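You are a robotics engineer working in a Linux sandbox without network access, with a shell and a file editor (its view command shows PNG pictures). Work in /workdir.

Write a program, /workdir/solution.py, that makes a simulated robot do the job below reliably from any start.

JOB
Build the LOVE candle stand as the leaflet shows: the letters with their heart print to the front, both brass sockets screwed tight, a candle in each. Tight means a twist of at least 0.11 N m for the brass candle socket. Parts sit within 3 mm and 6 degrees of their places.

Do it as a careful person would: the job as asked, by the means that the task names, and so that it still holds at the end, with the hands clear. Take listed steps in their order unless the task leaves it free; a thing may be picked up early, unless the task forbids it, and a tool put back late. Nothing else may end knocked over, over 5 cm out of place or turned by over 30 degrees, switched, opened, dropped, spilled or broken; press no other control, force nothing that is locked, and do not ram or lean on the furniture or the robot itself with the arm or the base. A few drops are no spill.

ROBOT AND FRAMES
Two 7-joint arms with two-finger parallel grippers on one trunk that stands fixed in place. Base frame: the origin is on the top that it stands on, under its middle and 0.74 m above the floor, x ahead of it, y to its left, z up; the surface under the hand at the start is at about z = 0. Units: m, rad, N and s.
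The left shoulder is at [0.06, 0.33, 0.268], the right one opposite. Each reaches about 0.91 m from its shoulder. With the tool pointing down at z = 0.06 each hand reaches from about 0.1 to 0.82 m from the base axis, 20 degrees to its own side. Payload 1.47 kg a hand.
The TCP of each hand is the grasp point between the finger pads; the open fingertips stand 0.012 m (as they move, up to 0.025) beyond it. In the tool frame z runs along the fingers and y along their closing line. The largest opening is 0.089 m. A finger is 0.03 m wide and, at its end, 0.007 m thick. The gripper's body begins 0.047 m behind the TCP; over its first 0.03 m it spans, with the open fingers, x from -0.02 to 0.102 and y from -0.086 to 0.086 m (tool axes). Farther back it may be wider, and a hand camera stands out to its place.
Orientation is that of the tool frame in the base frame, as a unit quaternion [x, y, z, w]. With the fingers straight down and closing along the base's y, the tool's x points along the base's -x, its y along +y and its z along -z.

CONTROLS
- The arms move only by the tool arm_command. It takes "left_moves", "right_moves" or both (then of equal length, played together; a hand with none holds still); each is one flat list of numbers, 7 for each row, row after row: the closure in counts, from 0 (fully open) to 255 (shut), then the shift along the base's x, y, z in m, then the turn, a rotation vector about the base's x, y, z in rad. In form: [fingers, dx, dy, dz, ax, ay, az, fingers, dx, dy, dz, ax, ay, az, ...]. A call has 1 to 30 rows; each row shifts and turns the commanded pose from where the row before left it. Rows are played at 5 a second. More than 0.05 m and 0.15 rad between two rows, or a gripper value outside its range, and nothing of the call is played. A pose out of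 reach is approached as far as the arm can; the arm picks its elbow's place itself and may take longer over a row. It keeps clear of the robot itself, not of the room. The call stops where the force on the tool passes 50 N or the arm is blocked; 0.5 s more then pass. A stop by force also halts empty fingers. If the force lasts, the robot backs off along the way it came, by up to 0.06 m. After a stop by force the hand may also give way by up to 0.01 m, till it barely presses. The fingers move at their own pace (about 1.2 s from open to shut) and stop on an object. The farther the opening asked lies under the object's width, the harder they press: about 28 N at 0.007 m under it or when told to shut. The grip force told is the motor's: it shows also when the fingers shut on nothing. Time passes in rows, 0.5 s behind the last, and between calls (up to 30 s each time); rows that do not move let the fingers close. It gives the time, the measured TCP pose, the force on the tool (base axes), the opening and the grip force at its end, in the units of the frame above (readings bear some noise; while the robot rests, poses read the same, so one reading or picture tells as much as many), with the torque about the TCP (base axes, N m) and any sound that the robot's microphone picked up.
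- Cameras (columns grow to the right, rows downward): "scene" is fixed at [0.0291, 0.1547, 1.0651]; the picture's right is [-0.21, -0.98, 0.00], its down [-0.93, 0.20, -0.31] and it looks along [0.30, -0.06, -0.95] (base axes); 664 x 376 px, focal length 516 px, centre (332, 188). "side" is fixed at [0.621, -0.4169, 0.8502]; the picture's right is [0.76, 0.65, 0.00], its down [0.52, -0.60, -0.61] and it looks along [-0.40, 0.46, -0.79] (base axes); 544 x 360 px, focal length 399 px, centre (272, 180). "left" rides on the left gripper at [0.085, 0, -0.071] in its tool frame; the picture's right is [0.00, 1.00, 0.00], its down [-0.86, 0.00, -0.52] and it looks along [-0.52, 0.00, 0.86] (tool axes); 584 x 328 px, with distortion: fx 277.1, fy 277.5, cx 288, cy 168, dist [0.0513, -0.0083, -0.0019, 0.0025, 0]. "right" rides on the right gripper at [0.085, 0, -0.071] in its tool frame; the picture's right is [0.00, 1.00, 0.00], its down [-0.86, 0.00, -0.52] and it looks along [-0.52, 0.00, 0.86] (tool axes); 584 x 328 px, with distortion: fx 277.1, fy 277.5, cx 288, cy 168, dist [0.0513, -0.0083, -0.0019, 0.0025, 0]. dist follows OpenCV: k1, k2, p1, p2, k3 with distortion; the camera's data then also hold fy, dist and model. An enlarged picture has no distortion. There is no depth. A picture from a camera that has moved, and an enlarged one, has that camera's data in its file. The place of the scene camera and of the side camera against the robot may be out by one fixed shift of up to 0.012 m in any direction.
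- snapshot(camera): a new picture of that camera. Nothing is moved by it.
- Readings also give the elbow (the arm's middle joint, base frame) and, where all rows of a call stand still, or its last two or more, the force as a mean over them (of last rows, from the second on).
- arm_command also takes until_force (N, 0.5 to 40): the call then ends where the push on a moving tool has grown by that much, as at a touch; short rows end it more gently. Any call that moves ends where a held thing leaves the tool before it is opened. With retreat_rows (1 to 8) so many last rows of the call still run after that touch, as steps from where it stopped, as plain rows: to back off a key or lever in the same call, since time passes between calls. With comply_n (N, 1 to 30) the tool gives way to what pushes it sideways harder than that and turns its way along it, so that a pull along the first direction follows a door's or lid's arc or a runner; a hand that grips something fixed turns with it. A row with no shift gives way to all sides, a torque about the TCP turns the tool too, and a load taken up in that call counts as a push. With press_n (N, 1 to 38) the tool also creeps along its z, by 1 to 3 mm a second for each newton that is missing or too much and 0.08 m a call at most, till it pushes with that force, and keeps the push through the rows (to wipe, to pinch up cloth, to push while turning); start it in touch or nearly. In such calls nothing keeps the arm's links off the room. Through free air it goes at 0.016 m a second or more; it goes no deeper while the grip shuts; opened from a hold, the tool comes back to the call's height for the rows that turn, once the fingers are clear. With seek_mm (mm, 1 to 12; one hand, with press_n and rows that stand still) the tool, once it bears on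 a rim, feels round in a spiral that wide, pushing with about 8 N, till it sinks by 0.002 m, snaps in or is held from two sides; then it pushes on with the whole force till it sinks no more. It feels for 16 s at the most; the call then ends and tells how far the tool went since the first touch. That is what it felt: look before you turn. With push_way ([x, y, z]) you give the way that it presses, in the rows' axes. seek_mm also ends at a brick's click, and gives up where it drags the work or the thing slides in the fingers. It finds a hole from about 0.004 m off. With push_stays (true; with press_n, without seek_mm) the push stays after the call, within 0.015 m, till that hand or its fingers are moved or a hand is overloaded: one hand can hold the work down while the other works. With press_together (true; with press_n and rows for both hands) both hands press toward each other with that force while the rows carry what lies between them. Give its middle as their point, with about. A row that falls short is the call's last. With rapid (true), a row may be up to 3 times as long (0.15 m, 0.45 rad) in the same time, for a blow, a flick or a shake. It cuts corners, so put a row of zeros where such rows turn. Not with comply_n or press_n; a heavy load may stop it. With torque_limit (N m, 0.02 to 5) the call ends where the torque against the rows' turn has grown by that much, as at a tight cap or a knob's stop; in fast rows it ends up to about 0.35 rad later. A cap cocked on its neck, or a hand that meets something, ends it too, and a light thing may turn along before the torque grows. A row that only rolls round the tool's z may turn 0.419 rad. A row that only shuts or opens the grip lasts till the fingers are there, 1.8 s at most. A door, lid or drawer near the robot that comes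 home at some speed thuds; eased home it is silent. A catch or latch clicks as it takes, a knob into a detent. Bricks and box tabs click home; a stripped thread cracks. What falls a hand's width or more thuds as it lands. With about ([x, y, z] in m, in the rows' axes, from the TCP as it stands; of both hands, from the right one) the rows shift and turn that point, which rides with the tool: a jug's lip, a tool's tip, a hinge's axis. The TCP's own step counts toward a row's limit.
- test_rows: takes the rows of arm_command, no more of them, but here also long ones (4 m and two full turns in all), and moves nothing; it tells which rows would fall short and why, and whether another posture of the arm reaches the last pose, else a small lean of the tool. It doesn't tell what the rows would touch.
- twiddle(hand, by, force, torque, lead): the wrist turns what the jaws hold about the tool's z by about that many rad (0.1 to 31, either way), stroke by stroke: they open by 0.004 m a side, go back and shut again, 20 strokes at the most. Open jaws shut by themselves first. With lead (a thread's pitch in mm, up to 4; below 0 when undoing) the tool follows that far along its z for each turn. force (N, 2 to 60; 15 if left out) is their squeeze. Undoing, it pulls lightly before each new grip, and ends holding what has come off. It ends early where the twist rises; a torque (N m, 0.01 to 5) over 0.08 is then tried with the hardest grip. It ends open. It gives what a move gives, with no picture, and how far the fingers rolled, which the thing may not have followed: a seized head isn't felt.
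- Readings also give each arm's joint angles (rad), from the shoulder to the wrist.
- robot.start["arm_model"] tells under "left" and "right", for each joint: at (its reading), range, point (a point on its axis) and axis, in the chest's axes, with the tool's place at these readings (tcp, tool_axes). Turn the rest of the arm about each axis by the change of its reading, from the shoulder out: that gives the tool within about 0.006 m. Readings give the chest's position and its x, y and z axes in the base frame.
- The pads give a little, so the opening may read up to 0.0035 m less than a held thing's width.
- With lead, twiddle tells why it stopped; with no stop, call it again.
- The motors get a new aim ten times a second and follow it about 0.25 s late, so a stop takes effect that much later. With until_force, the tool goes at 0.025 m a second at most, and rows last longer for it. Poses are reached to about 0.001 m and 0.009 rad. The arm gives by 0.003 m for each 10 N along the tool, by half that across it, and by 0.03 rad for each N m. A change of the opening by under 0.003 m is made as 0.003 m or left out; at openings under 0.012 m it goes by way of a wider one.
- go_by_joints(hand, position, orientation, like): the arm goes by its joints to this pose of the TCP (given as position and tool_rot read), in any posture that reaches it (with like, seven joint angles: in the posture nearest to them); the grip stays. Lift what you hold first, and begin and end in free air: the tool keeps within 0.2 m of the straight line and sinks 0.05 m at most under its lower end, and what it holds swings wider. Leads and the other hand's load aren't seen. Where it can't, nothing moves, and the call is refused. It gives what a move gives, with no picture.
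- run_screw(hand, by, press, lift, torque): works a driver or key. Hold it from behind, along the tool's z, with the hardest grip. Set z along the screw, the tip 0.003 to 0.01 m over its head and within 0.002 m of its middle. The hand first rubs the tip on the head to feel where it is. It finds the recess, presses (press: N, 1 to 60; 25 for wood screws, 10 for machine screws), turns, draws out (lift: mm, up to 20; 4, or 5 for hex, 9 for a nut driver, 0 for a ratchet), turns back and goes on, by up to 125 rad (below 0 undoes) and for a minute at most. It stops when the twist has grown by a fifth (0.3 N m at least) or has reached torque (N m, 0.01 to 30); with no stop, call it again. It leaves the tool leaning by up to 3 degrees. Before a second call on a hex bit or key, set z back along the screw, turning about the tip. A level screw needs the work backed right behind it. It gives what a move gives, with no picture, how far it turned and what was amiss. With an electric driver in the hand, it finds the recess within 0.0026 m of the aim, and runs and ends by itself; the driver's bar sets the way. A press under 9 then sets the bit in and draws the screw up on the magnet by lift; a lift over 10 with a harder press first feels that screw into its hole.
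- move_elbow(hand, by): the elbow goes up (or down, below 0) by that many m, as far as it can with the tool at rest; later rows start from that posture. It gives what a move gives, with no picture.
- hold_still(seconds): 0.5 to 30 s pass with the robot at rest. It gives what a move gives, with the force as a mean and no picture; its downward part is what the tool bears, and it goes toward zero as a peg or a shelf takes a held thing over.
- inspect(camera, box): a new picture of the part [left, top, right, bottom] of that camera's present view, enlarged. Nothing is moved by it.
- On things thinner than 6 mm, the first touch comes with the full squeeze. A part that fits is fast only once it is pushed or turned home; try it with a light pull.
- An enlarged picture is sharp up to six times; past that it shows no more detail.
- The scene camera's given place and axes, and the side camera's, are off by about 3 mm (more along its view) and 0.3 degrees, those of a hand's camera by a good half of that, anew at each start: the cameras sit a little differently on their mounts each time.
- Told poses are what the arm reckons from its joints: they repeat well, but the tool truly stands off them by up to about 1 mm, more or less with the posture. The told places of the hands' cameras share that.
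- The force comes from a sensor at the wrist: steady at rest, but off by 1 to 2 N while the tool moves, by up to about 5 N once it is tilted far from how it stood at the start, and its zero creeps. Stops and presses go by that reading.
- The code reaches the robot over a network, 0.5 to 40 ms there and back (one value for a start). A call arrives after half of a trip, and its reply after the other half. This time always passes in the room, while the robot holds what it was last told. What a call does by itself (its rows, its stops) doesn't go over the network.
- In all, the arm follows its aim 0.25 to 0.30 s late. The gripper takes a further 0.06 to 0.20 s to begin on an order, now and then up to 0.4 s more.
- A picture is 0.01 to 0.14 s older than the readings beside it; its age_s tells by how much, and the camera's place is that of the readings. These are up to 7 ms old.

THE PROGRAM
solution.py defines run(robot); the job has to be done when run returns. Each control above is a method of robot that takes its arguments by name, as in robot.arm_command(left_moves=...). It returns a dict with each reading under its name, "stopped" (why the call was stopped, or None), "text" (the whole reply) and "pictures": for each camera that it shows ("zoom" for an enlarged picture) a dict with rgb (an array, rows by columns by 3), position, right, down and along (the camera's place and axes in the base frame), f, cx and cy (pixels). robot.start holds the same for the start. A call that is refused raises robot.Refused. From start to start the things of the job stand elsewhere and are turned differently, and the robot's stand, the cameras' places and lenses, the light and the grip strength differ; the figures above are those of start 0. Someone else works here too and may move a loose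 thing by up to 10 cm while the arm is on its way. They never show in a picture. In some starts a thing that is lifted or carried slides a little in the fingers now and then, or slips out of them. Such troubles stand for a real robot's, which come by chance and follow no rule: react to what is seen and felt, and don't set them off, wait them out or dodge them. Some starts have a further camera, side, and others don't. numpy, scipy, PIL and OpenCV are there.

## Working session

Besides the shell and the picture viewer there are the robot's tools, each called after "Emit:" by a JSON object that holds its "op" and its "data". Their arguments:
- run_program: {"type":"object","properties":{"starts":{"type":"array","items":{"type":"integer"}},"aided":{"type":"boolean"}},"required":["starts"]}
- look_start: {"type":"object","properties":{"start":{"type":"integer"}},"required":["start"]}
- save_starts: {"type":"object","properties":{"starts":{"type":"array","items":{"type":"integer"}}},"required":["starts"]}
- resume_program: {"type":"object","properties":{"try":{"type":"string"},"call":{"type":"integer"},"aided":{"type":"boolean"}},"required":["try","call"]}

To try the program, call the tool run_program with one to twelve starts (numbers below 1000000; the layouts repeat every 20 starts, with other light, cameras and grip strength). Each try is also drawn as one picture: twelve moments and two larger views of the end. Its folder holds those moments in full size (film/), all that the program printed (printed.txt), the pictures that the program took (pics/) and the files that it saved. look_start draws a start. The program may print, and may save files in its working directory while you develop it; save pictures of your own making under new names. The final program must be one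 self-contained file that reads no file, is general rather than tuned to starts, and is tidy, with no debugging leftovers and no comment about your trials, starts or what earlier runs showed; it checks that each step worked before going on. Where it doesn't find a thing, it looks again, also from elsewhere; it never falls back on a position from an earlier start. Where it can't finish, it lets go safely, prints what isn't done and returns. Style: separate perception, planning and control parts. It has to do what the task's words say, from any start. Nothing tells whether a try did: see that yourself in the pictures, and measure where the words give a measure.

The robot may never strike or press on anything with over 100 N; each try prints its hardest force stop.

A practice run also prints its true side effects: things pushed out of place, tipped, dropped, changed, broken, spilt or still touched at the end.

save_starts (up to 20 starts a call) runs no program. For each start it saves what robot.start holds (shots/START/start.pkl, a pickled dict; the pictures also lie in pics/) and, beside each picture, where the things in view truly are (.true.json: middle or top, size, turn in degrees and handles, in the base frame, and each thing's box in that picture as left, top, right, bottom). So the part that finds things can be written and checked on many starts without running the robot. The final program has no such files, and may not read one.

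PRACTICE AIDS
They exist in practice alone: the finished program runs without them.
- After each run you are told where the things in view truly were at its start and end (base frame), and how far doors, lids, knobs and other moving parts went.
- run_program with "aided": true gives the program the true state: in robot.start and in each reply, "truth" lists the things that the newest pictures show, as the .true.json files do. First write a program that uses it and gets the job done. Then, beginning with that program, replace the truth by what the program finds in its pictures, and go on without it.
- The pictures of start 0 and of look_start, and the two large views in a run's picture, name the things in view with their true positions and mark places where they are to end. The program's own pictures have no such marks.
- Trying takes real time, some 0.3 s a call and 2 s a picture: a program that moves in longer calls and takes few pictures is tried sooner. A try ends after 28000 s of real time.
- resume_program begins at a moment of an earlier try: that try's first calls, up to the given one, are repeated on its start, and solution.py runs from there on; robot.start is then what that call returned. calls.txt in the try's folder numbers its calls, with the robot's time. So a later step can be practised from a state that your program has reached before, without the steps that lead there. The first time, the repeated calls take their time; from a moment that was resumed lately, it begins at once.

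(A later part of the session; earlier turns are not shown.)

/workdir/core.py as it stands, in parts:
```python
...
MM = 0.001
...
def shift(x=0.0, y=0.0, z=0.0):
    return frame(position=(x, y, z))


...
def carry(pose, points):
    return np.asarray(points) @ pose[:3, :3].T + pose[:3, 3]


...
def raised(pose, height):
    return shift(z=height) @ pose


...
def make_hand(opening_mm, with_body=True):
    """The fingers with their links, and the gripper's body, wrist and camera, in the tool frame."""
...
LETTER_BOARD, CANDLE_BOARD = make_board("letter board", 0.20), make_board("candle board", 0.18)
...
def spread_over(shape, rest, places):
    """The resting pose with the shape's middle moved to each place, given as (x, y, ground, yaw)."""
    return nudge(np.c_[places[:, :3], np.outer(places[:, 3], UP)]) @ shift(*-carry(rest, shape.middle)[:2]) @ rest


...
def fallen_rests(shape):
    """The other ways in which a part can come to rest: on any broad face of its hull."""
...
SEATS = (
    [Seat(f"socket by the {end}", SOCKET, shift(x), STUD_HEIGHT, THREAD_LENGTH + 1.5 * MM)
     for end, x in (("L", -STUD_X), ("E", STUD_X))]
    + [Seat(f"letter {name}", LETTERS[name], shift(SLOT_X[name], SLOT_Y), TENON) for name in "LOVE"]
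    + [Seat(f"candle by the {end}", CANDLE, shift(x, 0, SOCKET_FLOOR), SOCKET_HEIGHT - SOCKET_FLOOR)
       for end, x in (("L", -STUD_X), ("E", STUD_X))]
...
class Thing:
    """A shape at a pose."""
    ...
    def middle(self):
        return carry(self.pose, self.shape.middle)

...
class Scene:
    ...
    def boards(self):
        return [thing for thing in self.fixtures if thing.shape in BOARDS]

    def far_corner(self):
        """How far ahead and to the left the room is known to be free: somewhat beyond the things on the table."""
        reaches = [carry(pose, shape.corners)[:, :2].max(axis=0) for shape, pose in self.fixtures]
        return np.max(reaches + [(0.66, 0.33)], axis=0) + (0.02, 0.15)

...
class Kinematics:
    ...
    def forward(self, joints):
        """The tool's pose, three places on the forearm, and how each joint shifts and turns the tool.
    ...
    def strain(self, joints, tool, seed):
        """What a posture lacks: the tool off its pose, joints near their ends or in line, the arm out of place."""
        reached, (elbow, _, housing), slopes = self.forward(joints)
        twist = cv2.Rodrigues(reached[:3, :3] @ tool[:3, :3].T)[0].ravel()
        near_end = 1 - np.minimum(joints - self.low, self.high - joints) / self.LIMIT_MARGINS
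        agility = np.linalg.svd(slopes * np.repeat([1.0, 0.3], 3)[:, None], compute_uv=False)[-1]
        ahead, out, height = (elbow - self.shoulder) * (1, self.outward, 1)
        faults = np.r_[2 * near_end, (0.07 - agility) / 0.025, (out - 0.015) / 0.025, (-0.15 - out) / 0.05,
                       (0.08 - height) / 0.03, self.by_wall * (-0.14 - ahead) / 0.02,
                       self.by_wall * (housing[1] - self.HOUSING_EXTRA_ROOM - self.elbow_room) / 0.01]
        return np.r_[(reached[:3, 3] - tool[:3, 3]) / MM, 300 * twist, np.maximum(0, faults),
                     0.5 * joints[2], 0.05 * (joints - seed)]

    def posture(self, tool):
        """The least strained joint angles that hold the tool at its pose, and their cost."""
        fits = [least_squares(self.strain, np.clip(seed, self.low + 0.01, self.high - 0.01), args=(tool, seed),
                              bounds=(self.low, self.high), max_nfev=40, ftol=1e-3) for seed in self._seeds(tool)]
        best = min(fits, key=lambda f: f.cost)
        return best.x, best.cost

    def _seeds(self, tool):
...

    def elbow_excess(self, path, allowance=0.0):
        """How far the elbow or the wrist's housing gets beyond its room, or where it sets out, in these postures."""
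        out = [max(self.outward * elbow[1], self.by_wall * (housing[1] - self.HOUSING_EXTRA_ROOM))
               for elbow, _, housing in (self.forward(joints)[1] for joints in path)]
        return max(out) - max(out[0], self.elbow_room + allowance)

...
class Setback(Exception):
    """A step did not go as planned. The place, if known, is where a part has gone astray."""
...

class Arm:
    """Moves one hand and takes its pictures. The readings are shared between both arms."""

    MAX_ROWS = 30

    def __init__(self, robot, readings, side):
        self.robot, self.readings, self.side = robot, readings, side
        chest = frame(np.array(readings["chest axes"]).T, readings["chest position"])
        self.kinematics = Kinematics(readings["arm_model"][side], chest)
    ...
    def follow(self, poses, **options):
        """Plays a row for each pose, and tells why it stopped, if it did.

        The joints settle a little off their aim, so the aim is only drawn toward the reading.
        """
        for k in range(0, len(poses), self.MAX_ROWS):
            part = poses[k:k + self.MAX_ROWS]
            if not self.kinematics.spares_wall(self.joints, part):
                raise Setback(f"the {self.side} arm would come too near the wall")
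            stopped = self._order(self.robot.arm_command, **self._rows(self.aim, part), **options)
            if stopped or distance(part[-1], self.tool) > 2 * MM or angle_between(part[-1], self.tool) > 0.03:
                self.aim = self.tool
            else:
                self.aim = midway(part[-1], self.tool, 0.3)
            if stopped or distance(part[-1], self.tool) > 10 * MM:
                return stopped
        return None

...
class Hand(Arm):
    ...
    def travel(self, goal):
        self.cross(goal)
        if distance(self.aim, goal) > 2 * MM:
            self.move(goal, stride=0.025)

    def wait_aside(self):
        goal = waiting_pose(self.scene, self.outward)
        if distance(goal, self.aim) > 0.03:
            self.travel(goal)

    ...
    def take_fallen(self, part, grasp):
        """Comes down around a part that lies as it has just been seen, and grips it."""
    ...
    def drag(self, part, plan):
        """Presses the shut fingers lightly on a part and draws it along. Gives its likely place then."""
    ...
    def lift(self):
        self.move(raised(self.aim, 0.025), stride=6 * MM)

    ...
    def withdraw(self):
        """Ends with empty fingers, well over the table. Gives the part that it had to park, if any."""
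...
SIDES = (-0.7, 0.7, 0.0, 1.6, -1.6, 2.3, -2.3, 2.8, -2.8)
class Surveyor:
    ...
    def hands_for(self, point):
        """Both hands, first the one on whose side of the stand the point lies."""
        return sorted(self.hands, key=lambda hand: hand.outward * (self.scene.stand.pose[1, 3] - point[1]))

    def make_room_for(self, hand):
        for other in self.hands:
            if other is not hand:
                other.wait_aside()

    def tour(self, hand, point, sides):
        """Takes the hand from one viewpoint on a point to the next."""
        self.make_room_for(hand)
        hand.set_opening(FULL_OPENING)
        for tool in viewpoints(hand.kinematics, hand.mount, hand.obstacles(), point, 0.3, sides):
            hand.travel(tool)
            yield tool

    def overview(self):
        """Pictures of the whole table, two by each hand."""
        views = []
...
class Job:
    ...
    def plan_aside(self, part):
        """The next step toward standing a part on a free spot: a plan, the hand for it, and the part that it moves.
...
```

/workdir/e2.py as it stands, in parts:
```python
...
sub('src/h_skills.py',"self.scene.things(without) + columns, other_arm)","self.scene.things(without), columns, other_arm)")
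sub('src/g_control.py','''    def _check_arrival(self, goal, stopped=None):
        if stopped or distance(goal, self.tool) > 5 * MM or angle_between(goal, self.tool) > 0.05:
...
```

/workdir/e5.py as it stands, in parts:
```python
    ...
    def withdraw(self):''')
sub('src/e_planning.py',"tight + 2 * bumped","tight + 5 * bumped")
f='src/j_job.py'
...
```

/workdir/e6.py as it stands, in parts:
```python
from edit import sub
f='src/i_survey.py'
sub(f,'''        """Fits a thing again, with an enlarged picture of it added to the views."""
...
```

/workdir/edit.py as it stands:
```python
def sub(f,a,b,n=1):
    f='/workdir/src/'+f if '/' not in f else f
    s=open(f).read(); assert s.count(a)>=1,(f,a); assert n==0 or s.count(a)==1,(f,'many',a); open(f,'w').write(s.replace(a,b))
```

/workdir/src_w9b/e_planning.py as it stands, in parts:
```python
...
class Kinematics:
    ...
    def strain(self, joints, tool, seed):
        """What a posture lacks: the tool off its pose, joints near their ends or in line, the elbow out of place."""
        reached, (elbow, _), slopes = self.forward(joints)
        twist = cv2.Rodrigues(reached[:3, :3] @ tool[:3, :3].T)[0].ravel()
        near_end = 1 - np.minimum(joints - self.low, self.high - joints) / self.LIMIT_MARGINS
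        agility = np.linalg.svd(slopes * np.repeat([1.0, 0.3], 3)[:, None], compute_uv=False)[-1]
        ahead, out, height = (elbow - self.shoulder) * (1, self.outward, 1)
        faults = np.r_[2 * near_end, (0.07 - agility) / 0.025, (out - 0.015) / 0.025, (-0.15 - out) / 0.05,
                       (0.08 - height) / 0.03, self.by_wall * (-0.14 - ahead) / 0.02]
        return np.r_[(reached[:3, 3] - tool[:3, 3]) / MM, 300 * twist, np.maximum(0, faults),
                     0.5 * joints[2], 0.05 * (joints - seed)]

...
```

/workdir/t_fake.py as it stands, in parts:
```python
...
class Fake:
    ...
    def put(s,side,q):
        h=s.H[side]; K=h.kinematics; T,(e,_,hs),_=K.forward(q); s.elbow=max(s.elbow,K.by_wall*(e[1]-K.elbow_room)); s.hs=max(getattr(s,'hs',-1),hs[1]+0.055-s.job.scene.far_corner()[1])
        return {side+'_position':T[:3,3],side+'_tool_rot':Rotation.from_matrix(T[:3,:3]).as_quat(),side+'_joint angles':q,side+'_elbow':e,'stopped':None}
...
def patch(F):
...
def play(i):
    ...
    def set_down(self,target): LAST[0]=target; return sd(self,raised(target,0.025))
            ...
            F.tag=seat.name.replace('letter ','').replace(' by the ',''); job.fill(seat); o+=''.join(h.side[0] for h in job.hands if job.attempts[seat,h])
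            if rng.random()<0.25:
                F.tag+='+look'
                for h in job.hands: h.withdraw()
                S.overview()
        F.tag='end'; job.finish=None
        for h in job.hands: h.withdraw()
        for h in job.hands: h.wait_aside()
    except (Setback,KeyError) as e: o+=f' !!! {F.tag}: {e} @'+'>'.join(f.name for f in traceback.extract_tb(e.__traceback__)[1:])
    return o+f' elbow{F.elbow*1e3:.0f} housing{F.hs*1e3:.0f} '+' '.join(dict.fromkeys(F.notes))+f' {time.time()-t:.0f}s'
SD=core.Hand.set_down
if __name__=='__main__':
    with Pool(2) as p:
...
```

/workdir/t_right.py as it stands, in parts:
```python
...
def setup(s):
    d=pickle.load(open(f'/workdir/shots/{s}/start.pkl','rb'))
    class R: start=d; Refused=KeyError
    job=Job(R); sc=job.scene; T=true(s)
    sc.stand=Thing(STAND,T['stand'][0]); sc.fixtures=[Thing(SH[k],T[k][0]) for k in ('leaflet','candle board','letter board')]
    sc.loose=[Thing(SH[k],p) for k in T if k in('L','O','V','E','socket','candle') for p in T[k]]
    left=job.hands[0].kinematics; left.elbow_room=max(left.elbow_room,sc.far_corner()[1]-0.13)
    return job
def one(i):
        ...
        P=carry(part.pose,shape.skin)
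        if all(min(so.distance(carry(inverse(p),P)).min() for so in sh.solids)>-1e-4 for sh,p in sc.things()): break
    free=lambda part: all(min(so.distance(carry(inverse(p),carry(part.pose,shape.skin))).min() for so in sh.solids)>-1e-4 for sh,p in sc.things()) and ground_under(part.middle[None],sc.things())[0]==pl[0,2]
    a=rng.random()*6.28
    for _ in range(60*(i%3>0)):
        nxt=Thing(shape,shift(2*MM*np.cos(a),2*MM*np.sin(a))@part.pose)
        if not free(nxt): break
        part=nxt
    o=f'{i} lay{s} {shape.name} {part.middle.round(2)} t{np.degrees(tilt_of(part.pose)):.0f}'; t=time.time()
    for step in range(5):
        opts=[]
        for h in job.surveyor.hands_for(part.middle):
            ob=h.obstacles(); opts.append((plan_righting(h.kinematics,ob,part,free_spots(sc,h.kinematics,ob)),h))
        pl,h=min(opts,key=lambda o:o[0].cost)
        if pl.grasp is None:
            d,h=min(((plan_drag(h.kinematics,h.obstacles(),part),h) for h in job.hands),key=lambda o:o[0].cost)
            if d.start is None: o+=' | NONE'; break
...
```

View /workdir/tmp/a.png

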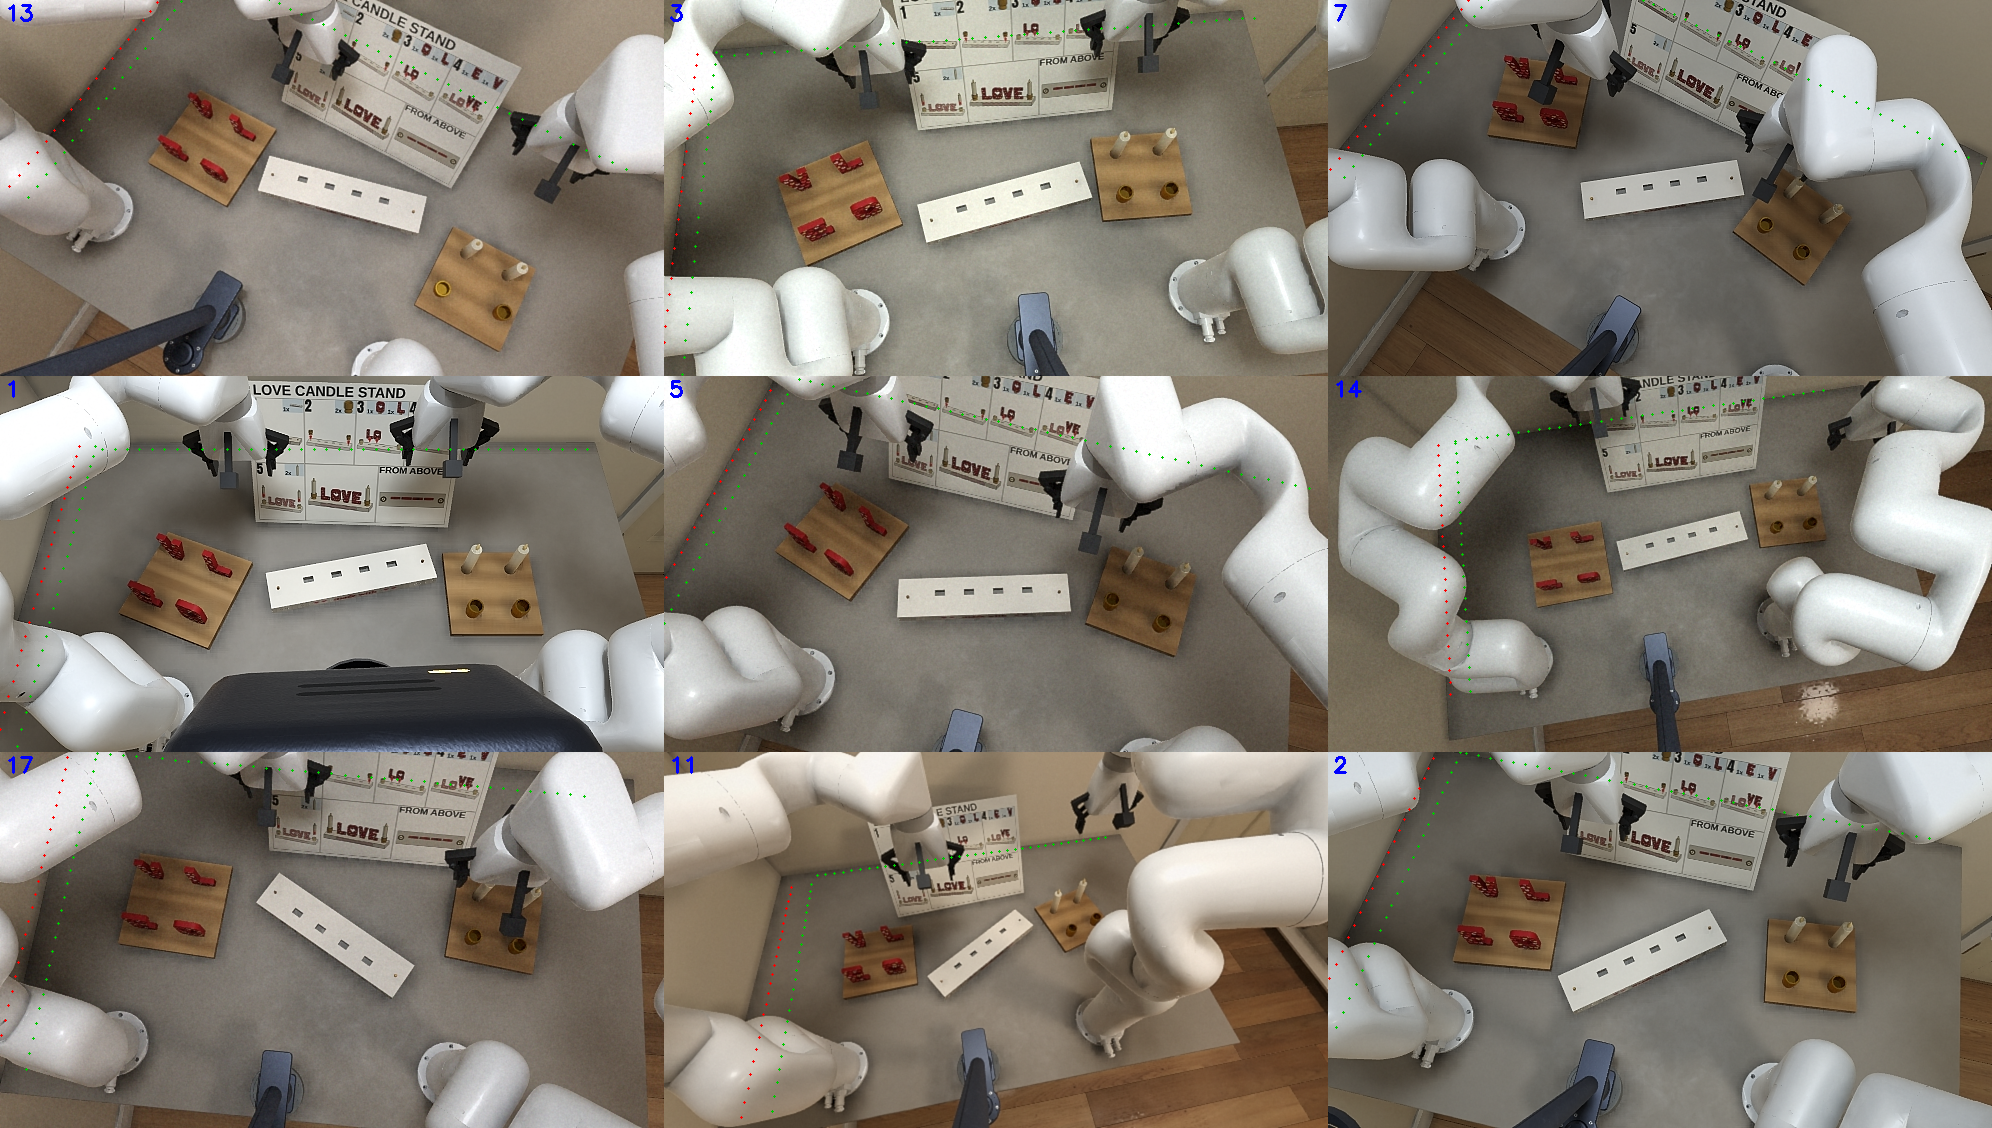

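```bash
cd /workdir && cat > t_wall2.py <<'EOF'
from t_fake import *
def wall(i):
    rng=np.random.default_rng(i); s=13 if i==0 else rng.integers(20); job=setup(s); sc=job.scene; F=Fake(job); patch(F)
    for h in job.hands: h.robot=F; h.readings.update(F.put(h.side,h.joints)); h.aim=h.tool
    k=5 if i==0 else rng.integers(2,6) if i%4 else rng.choice([0,6])
    for seat in SEATS[:k+1]:
        part=[p for p in sc.loose if p.shape is seat.shape][0]; sc.loose.remove(part)
        if seat is not SEATS[k]: sc.filled.append(seat)
    shape=SEATS[k].shape; rests=fallen_rests(shape); rests=[r for r in rests if abs(r[2,1])>0.9] or rests[:1]
    wy=max(0.53,[b for b in sc.boards() if b.shape is LETTER_BOARD][0].middle[1]+0.32)
    part=Thing(shape,spread_over(shape,rests[rng.integers(len(rests))],np.array([[rng.uniform(.18,.55),0.4,0,rng.random()*6.28]]))[0])
    part.pose=shift(y=wy-carry(part.pose,shape.corners)[:,1].max()-(rng.random()*0.08 if i%2 else 0.003))@part.pose
    o=f'{i} lay{s} {shape.name} {part.middle.round(2)}'; t=time.time(); S=job.surveyor; M=[-1,-1,-1]; put=F.put
    def put2(side,q):
        T,(e,_,hs),_=F.H[side].kinematics.forward(q)
        M[:]=np.maximum(M,[e[1]+0.10-wy,hs[1]+0.055-wy,carry(T,make_hand(round(F.H[side].opening/MM)).corners)[:,1].max()-wy]); return put(side,q)
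    F.put=put2
    def look(p):
        for _ in itertools.islice(S.tour(S.hands_for(p)[0],p,SIDES),3): pass
    S.overview(); F.hs=-1; M[:]=[-1]*3
    try:
        xs=np.arange(0.16,0.56,0.13); F.tag='sweep'
        for x in sorted(xs,key=lambda x:-abs(x-part.middle[0]))[2:]: look(np.array([x,sc.far_corner()[1]-0.06,.02]))
        sc.loose.append(part); F.tag='plan'; pl,h,_=job.plan_aside(part); S.make_room_for(h)
        if isinstance(pl,Drag):
            F.tag='drag'; fd=h.feel_down; h.feel_down=lambda g,**k: (fd(g),g[2,3]<pl.start[2,3])[1]; place=h.drag(part,pl); del h.feel_down
        else:
            F.tag='take'; part.pose=pl.source; h.take_fallen(part,pl.grasp); h.lift(); place=h.set_down(raised(pl.target,0.025)).middle
        o+=' '+F.tag; F.tag='after'; h.withdraw(); look(np.r_[place[:2],.02]); h.wait_aside()
    except (Setback,KeyError) as e: o+=f' !!! {F.tag}: {e}'
    return o+f' beyond wall: elbow {M[0]*1e3:.0f} housing {M[1]*1e3:.0f} hand {M[2]*1e3:.0f} '+' '.join(dict.fromkeys(F.notes))+f' {time.time()-t:.0f}s'
if __name__=='__main__':
    with Pool(2) as p:
        for o in p.imap(wall,range(int(sys.argv[1]),int(sys.argv[2]))): print(o,flush=True)
EOF
(python t_wall2.py 0 24 > tmp/wall2.txt 2>&1; python t_fake.py 0 20 > tmp/fake.txt 2>&1); cut -c1-190 tmp/wall2.txt; cut -c1-150 tmp/fake.txt
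```

```text
0 lay13 E [0.28 0.48 0.01] take beyond wall: elbow -85 housing -77 hand -54  27s
1 lay9 V [0.23 0.56 0.01] !!! take: the left hand did not get there: out of reach beyond wall: elbow -185 housing -87 hand -45 noswing:l:take 11s
2 lay16 O [0.48 0.61 0.01] !!! drag: the left arm would come too near the wall beyond wall: elbow -207 housing -75 hand -98 noswing:l:drag 3s
3 lay16 L [0.48 0.6  0.01] !!! drag: the left arm would come too near the wall beyond wall: elbow -207 housing -75 hand -98 noswing:l:drag 3s
4 lay14 candle [0.37 0.47 0.01] take beyond wall: elbow -75 housing -50 hand -66  16s
5 lay13 E [0.37 0.49 0.01] !!! plan: the E is out of reach beyond wall: elbow -85 housing -50 hand -106  2s
6 lay8 V [0.32 0.64 0.01] !!! drag: the left arm would come too near the wall beyond wall: elbow -242 housing -77 hand -60 noswing:l:drag 3s
7 lay18 V [0.47 0.57 0.01] !!! drag: the left arm would come too near the wall beyond wall: elbow -185 housing -83 hand -103 noswing:l:drag 3s
8 lay14 socket [0.55 0.51 0.01] !!! drag: the left arm would come too near the wall beyond wall: elbow -85 housing -42 hand -101 noswing:l:drag 4s
9 lay8 E [0.4  0.59 0.01] !!! drag: the left arm would come too near the wall beyond wall: elbow -242 housing -58 hand -66 noswing:l:drag 3s
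10 lay15 E [0.49 0.57 0.01] !!! drag: the left arm would come too near the wall beyond wall: elbow -135 housing -60 hand -91 noswing:l:sweep noswing:l:drag 3s
11 lay2 L [0.4  0.53 0.01] take beyond wall: elbow -137 housing -78 hand -59  19s
12 lay12 socket [0.53 0.65 0.01] !!! plan: the socket is out of reach beyond wall: elbow -221 housing -61 hand -83  3s
13 lay17 E [0.48 0.54 0.01] !!! sweep: the left arm would come too near the wall beyond wall: elbow -131 housing -83 hand -134 noswing:l:sweep 1s
14 lay3 E [0.44 0.64 0.01] !!! drag: the left arm would come too near the wall beyond wall: elbow -230 housing -27 hand -34 noswing:l:drag 3s
15 lay18 V [0.31 0.54 0.01] take beyond wall: elbow -185 housing -86 hand -86  15s
16 lay10 candle [0.34 0.62 0.01] take beyond wall: elbow -230 housing -65 hand -34 noswing:l:take 17s
17 lay14 E [0.39 0.47 0.01] !!! drag: the left arm would come too near the wall beyond wall: elbow -85 housing -28 hand -53 noswing:l:drag 3s
18 lay17 O [0.28 0.53 0.01] drag beyond wall: elbow -131 housing -85 hand -61 limit:drag limit:after 2s
19 lay11 O [0.28 0.49 0.01] take beyond wall: elbow -116 housing -84 hand -68  15s
20 lay17 socket [0.35 0.55 0.01] !!! plan: the socket is out of reach beyond wall: elbow -131 housing -84 hand -124  3s
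21 lay6 E [0.44 0.49 0.01] !!! sweep: the left arm would come too near the wall beyond wall: elbow -135 housing -88 hand -138 noswing:l:sweep 1s
22 lay15 O [0.21 0.57 0.01] !!! plan: the O is out of reach beyond wall: elbow -165 housing -82 hand -107  2s
23 lay0 V [0.23 0.68 0.01] take beyond wall: elbow -371 housing -104 hand -52 noswing:l:sweep noswing:l:take 33s
0 rrllllrr elbow0 housing-101  33s
1 rrlrllrr elbow0 housing-74 noswing:r:socketL noswing:r:V noswing:r:V+look noswing:r:candleL noswingL:r:candleL 51s
2 rrlrlrrr elbow11 housing-27 noswing:r:candleL 38s
3 rrllllrr elbow0 housing-93 noswing:r:socketE 51s
4 rrlrllrr elbow0 housing-72  46s
5 rrllllrr elbow0 housing-89  27s
6 rrllllrr elbow0 housing-25  30s
7 rrllllrr elbow0 housing-118  27s
8 rrlrllrr elbow0 housing-57  45s
9 rrlllrrr elbow0 housing-22  45s
10 rrllllrr elbow0 housing-84  40s
11 rrllllrr elbow0 housing-22  37s
12 rrllllrr elbow0 housing-70  33s
13 rrlllrrr elbow2 housing-37  45s
14 rrlllrrr elbow11 housing-43  38s
15 rrllllrr elbow0 housing-64  31s
16 rrllllrr elbow0 housing-80  34s
17 rrllllrr elbow0 housing-54  37s
18 rrllllrr elbow0 housing-24 noswing:r:socketE 47s
19 rrllllrr elbow0 housing-57  34s
```

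```bash
cd /workdir && python - <<'EOF'
from edit import sub
f='src/e_planning.py'
sub(f,'''joints near their ends or in line, the arm out of place."""
        reached, (elbow, _, housing), slopes = self.forward(joints)''','''joints near their ends or in line, the elbow out of place."""
        reached, (elbow, *_), slopes = self.forward(joints)''')
sub(f,'''                       (0.08 - height) / 0.03, self.by_wall * (-0.14 - ahead) / 0.02,
                       self.by_wall * (housing[1] - self.HOUSING_EXTRA_ROOM - self.elbow_room) / 0.01]''','''                       (0.08 - height) / 0.03, self.by_wall * (-0.14 - ahead) / 0.02]''')
sub(f,'''        """The least strained joint angles that hold the tool at its pose, and their cost."""''','''        """The least strained joint angles that hold the tool at its pose, and their cost, which grows by the wall."""''')
sub(f,'''        return best.x, best.cost
''','''        return best.x, best.cost + self.by_wall * (max(0.0, self.outreach(best.x) - self.elbow_room) / 0.01) ** 2
''')
sub(f,'''    def elbow_excess(self, path, allowance=0.0):
        """How far the elbow or the wrist's housing gets beyond its room, or where it sets out, in these postures."""
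        out = [max(self.outward * elbow[1], self.by_wall * (housing[1] - self.HOUSING_EXTRA_ROOM))
               for elbow, _, housing in (self.forward(joints)[1] for joints in path)]
''','''    def outreach(self, joints):
        """How far to its side the elbow stands. By the wall, the wrist's housing counts too, less its extra room."""
        elbow, _, housing = self.forward(joints)[1]
        return max(self.outward * elbow[1], self.by_wall * (housing[1] - self.HOUSING_EXTRA_ROOM))

    def elbow_excess(self, path, allowance=0.0):
        """How far the arm gets beyond the elbow's room, or beyond where it sets out, in these postures."""
        out = [self.outreach(joints) for joints in path]
''')
f='src/g_control.py'
sub(f,'''class Arm:''','''class NoRoom(Setback):
    """A move was left undone, because the arm would have come too near the wall."""


class Arm:''')
sub(f,'''raise Setback(f"the {self.side} arm would come''','''raise NoRoom(f"the {self.side} arm would come''')
sub('src/i_survey.py','''        """Takes the hand from one viewpoint on a point to the next."""''','''        """Takes the hand from one viewpoint on a point to the next, leaving out those that it has no room to get to."""''')
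sub('src/i_survey.py','''            hand.travel(tool)
            yield tool''','''            try:
                hand.travel(tool)
            except NoRoom:
                continue
            yield tool''')
sub('/workdir/t_wall2.py','''        for _ in itertools.islice(S.tour(S.hands_for(p)[0],p,SIDES),3): pass''','''        F.notes.append(f'{F.tag}{len(list(itertools.islice(S.tour(S.hands_for(p)[0],p,SIDES),3)))}')''')
EOF
sh build.sh; awk 'length>120' core.py | wc -l; timeout 570 python t_wall2.py 0 24 | cut -c1-190
```

```text
0
0 lay13 E [0.28 0.48 0.01] take beyond wall: elbow -85 housing -77 hand -55 sweep0 sweep2 noswing:r:take noswing:r:after after3 26s
1 lay9 V [0.23 0.56 0.01] !!! take: the left hand did not get there: out of reach beyond wall: elbow -185 housing -87 hand -45 sweep0 sweep3 noswing:l:take 11s
2 lay16 O [0.48 0.61 0.01] !!! plan: the O is out of reach beyond wall: elbow -205 housing -75 hand -114 sweep2 2s
3 lay16 L [0.48 0.6  0.01] !!! plan: the L is out of reach beyond wall: elbow -205 housing -75 hand -114 sweep2 2s
4 lay14 candle [0.37 0.47 0.01] !!! take: the left arm would come too near the wall beyond wall: elbow -85 housing -44 hand -63 sweep2 noswingL:l:take 25s
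5 lay13 E [0.37 0.49 0.01] !!! plan: the E is out of reach beyond wall: elbow -85 housing -44 hand -115 sweep2 sweep1 2s
6 lay8 V [0.32 0.64 0.01] !!! plan: the V is out of reach beyond wall: elbow -241 housing -82 hand -109 sweep3 2s
7 lay18 V [0.47 0.57 0.01] !!! plan: the V is out of reach beyond wall: elbow -185 housing -80 hand -127 sweep1 2s
8 lay14 socket [0.55 0.51 0.01] !!! plan: the socket is out of reach beyond wall: elbow -85 housing -44 hand -105 sweep2 sweep1 2s
9 lay8 E [0.4  0.59 0.01] !!! drag: the left arm would come too near the wall beyond wall: elbow -241 housing -82 hand -109 sweep3 noswing:l:drag 5s
10 lay15 E [0.49 0.57 0.01] !!! plan: the E is out of reach beyond wall: elbow -165 housing -83 hand -127 sweep1 sweep0 2s
11 lay2 L [0.4  0.53 0.01] take beyond wall: elbow -137 housing -81 hand -59 sweep1 sweep0 after3 14s
12 lay12 socket [0.53 0.65 0.01] !!! plan: the socket is out of reach beyond wall: elbow -221 housing -61 hand -83 sweep3 3s
13 lay17 E [0.48 0.54 0.01] !!! plan: the E is out of reach beyond wall: elbow -131 housing -115 hand -166 sweep0 1s
14 lay3 E [0.44 0.64 0.01] !!! drag: the left arm would come too near the wall beyond wall: elbow -229 housing -27 hand -34 sweep2 sweep3 noswing:l:drag 3s
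15 lay18 V [0.31 0.54 0.01] !!! take: the left arm would come too near the wall beyond wall: elbow -169 housing -71 hand -97 sweep1 sweep3 noswingL:l:take 19s
16 lay10 candle [0.34 0.62 0.01] take beyond wall: elbow -230 housing -65 hand -34 sweep3 noswing:l:take after3 16s
17 lay14 E [0.39 0.47 0.01] !!! drag: the left arm would come too near the wall beyond wall: elbow -85 housing -11 hand -20 sweep2 noswing:l:drag limit:drag 5s
18 lay17 O [0.28 0.53 0.01] !!! plan: the O is out of reach beyond wall: elbow -131 housing -83 hand -124 sweep0 sweep2 2s
19 lay11 O [0.28 0.49 0.01] !!! plan: the O is out of reach beyond wall: elbow -116 housing -84 hand -130 sweep0 sweep2 6s
20 lay17 socket [0.35 0.55 0.01] !!! plan: the socket is out of reach beyond wall: elbow -131 housing -83 hand -124 sweep0 sweep2 2s
21 lay6 E [0.44 0.49 0.01] take beyond wall: elbow -106 housing -96 hand -89 sweep0 after3 34s
22 lay15 O [0.21 0.57 0.01] !!! plan: the O is out of reach beyond wall: elbow -165 housing -108 hand -107 sweep2 sweep0 2s
23 lay0 V [0.23 0.68 0.01] take beyond wall: elbow -371 housing -104 hand -52 noswing:l:sweep sweep3 sweep2 noswing:l:take after3 36s
```

```bash
cd /workdir && ls && cat build.sh && wc -l src/*.py && diff -r src_w9b src | head -400
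```

```text
__pycache__
build.sh
core.py
data.py
dev.py
e1.py
e2.py
e3.py
e4.py
e5.py
e6.py
edit.py
f1.py
fallback_solution.py
geo.py
lg.py
m1.py
m2.py
m3.py
m4.py
m5.py
mont.py
pics
pv.py
resume.json
runs
s1.py
sabot.py
shim.py
shim_drop.py
shim_resume.py
shim_resume2.py
shim_resume3.py
shots
show.py
slides.py
solution.py
src
src_w2
src_w3
src_w4
src_w5
src_w6
src_w7a
src_w8a
src_w8b
src_w9a
src_w9b
start0
t_2.py
t_23.py
t_cam.py
t_cam2.py
t_case.py
t_case2.py
t_case3.py
t_e.py
t_fa.py
t_fake.py
t_far.py
t_fw.py
t_fx.py
t_fx2.py
t_g.py
t_ik.py
t_lean.py
t_lf.py
t_near.py
t_ph.py
t_ph2.py
t_plan.py
t_r2.py
t_replay.py
t_right.py
t_s.py
t_self.py
t_tip.py
t_wall.py
t_wall2.py
t_why.py
t_wl.py
tmp
tracer.py
v1.py
cd /workdir; cat src/*.py > core.py
   122 src/a_geometry.py
   297 src/b_shapes.py
   186 src/c_vision.py
   294 src/d_finder.py
   440 src/e_planning.py
   159 src/g_control.py
   297 src/h_skills.py
   172 src/i_survey.py
   151 src/j_job.py
  2118 total
diff -r src_w9b/d_finder.py src/d_finder.py
183a184,194
> def find_leaflet(views, area):
>     """The leaflet, with its printed side toward the robot, or None.
> 
>     The lines between its panels look like its edges, so the colour within the outline counts as well.
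>     """
>     matcher = Matcher(views, LEAFLET)
>     sightings = [seen for seen in search(views, LEAFLET, [np.eye(4)], area)
>                  if seen.support > 0.3 and unit(inverse(seen.pose)[:3, 3])[1] < -0.7]
>     return max(sightings, key=lambda s: s.support + matcher.colour_score(s.pose[None])[0], default=None)
> 
> 
diff -r src_w9b/e_planning.py src/e_planning.py
8a9
>     HOUSING_OFFSET, HOUSING_EXTRA_ROOM = 0.08, 0.055
23c24,27
<         """The tool's pose, the places of the elbow and the wrist, and how each joint shifts and turns the tool."""
---
>         """The tool's pose, three places on the forearm, and how each joint shifts and turns the tool.
> 
>         The places are the elbow, the wrist, and the motor's housing that stands out beside the wrist.
>         """
30,31c34,35
<         tool = chain @ self.tool
<         return tool, points[3:5], np.hstack([np.cross(axes, tool[:3, 3] - points), axes]).T
---
>         tool, forearm = chain @ self.tool, points[3:5] + [points[4] + self.HOUSING_OFFSET * axes[5]]
>         return tool, forearm, np.hstack([np.cross(axes, tool[:3, 3] - points), axes]).T
35c39
<         reached, (elbow, _), slopes = self.forward(joints)
---
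>         reached, (elbow, *_), slopes = self.forward(joints)
46c50
<         """The least strained joint angles that hold the tool at its pose, and their cost."""
---
>         """The least strained joint angles that hold the tool at its pose, and their cost, which grows by the wall."""
50c54
<         return best.x, best.cost
---
>         return best.x, best.cost + self.by_wall * (max(0.0, self.outreach(best.x) - self.elbow_room) / 0.01) ** 2
73a78,82
>     def outreach(self, joints):
>         """How far to its side the elbow stands. By the wall, the wrist's housing counts too, less its extra room."""
>         elbow, _, housing = self.forward(joints)[1]
>         return max(self.outward * elbow[1], self.by_wall * (housing[1] - self.HOUSING_EXTRA_ROOM))
> 
75,76c84,85
<         """How far the elbow gets beyond its room, or beyond where it sets out, in these postures."""
<         out = [self.outward * self.forward(joints)[1][0][1] for joints in path]
---
>         """How far the arm gets beyond the elbow's room, or beyond where it sets out, in these postures."""
>         out = [self.outreach(joints) for joints in path]
80c89
<         """Whether the elbow stays off the wall, if there is one at its side, while the tool follows the poses."""
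---
>         """Whether the arm stays off the wall, if there is one at its side, while the tool follows the poses."""
149a159,168
>     @staticmethod
>     def bodies(opening, load):
>         """The hand and its load, as things posed in the tool frame."""
>         return [Thing(make_hand(round(opening / MM)), np.eye(4))] + ([load] if load else [])
> 
>     def within_walls(self, tool, opening, load):
>         """The pose, drawn back as far as the hand or its load would reach beyond the free room."""
>         corners = np.vstack([carry(tool @ offset, shape.corners) for shape, offset in self.bodies(opening, load)])
>         return shift(*np.minimum(0, self.far_corner - corners[:, :2].max(axis=0))) @ tool
> 
153c172
<         A load is a thing posed in the tool frame. Whatever lies under the floor height is left out.
---
>         Whatever lies under the floor height is left out.
155d173
<         bodies = [Thing(make_hand(round(opening / MM)), np.eye(4))] + ([load] if load else [])
157c175
<         for tool, (shape, offset) in itertools.product(tools, bodies):
---
>         for tool, (shape, offset) in itertools.product(tools, self.bodies(opening, load)):
169c187
<         best = (-np.inf, None)
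---
>         best, poses = (-np.inf, None), [self.within_walls(pose, opening, load) for pose in poses]
302c320
<     if obstacles.forearm_room(*kinematics.forward(joints)[1]) < FOREARM_ROOM:
---
>     if obstacles.forearm_room(*kinematics.forward(joints)[1][:2]) < FOREARM_ROOM:
387c405,406
<         return 0.1 * np.linalg.norm(way) - min(around.query((skin + way)[:, :2])[0].min(), 0.04)
---
>         drawn = (skin + way)[:, :2]
>         return 0.1 * np.linalg.norm(way) - min(around.query(drawn)[0].min(), (corner - drawn).min(), 0.04)
390,391c409,411
<     around = KDTree(obstacles.points[(heights > floor) & (heights < 0.2), :2])
<     spot = skin.mean(axis=0)
---
>     around, corner = KDTree(obstacles.points[(heights > floor) & (heights < 0.2), :2]), obstacles.far_corner
>     inward = np.minimum(skin[:, :2].mean(axis=0), corner - 0.01)
>     spot = skin[KDTree(skin[:, :2]).query(inward, 40)[1]].mean(axis=0)
392a413
>     obstacles = obstacles.essential
394c415
<              for yaw in np.arange(12) * np.pi / 6 for lean in (0.0, 0.3, -0.3)]
---
>              for yaw in np.arange(12) * np.pi / 6 for lean in (0.0, 0.3, -0.3, 0.6, 0.85)]
397c418,419
<     ways = [carry(turn(z=yaw), (length, 0, 0)) for yaw in np.arange(16) * np.pi / 8 for length in (0.02, 0.04, 0.06)]
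---
>     ways = [carry(turn(z=yaw), (length, 0, 0)) for yaw in np.arange(16) * np.pi / 8
>             for length in (0.02, 0.04, 0.06, 0.09)]
diff -r src_w9b/g_control.py src/g_control.py
12a13,16
> class NoRoom(Setback):
>     """A move was left undone, because the arm would have come too near the wall."""
> 
> 
82c86
<                 raise Setback(f"the {self.side} elbow would come too near the wall")
---
>                 raise NoRoom(f"the {self.side} arm would come too near the wall")
diff -r src_w9b/i_survey.py src/i_survey.py
26c26
<         """Takes the hand from one viewpoint on a point to the next."""
---
>         """Takes the hand from one viewpoint on a point to the next, leaving out those that it has no room to get to."""
30c30,33
<             hand.travel(tool)
---
>             try:
>                 hand.travel(tool)
>             except NoRoom:
>                 continue
53,54d55
<         scene.stand = stands[0]
<         scene.fixtures = identify(views, BOARDS, lambda shape: [shift(z=BOARD_TOP)], TABLE, stands, 0.35)
56c57,60
<         scene.fixtures += identify(views + [above], [LEAFLET], lambda shape: [np.eye(4)], BEHIND, [], 0.35)
---
>         boards = identify(views, BOARDS, lambda shape: [shift(z=BOARD_TOP)], TABLE, stands, 0.35)
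>         latest = {thing.shape: thing for thing in scene.fixtures + boards + [find_leaflet(views + [above], BEHIND)]
>                   if thing}
>         scene.stand, scene.fixtures = stands[0], list(latest.values())
144,145c148,150
<         ys = [thing.middle[1] for thing in scene.boards() + [scene.stand]]
<         grid = itertools.product(np.arange(0.16, 0.56, 0.13), np.arange(min(ys) - 0.15, max(ys) + 0.2, 0.15), [0.02])
---
>         right = min(thing.middle[1] for thing in scene.boards() + [scene.stand]) - 0.25
>         ys = np.arange(scene.far_corner()[1] - 0.06, right, -0.15)
>         grid = itertools.product(np.arange(0.16, 0.56, 0.13), ys, [0.02])
```

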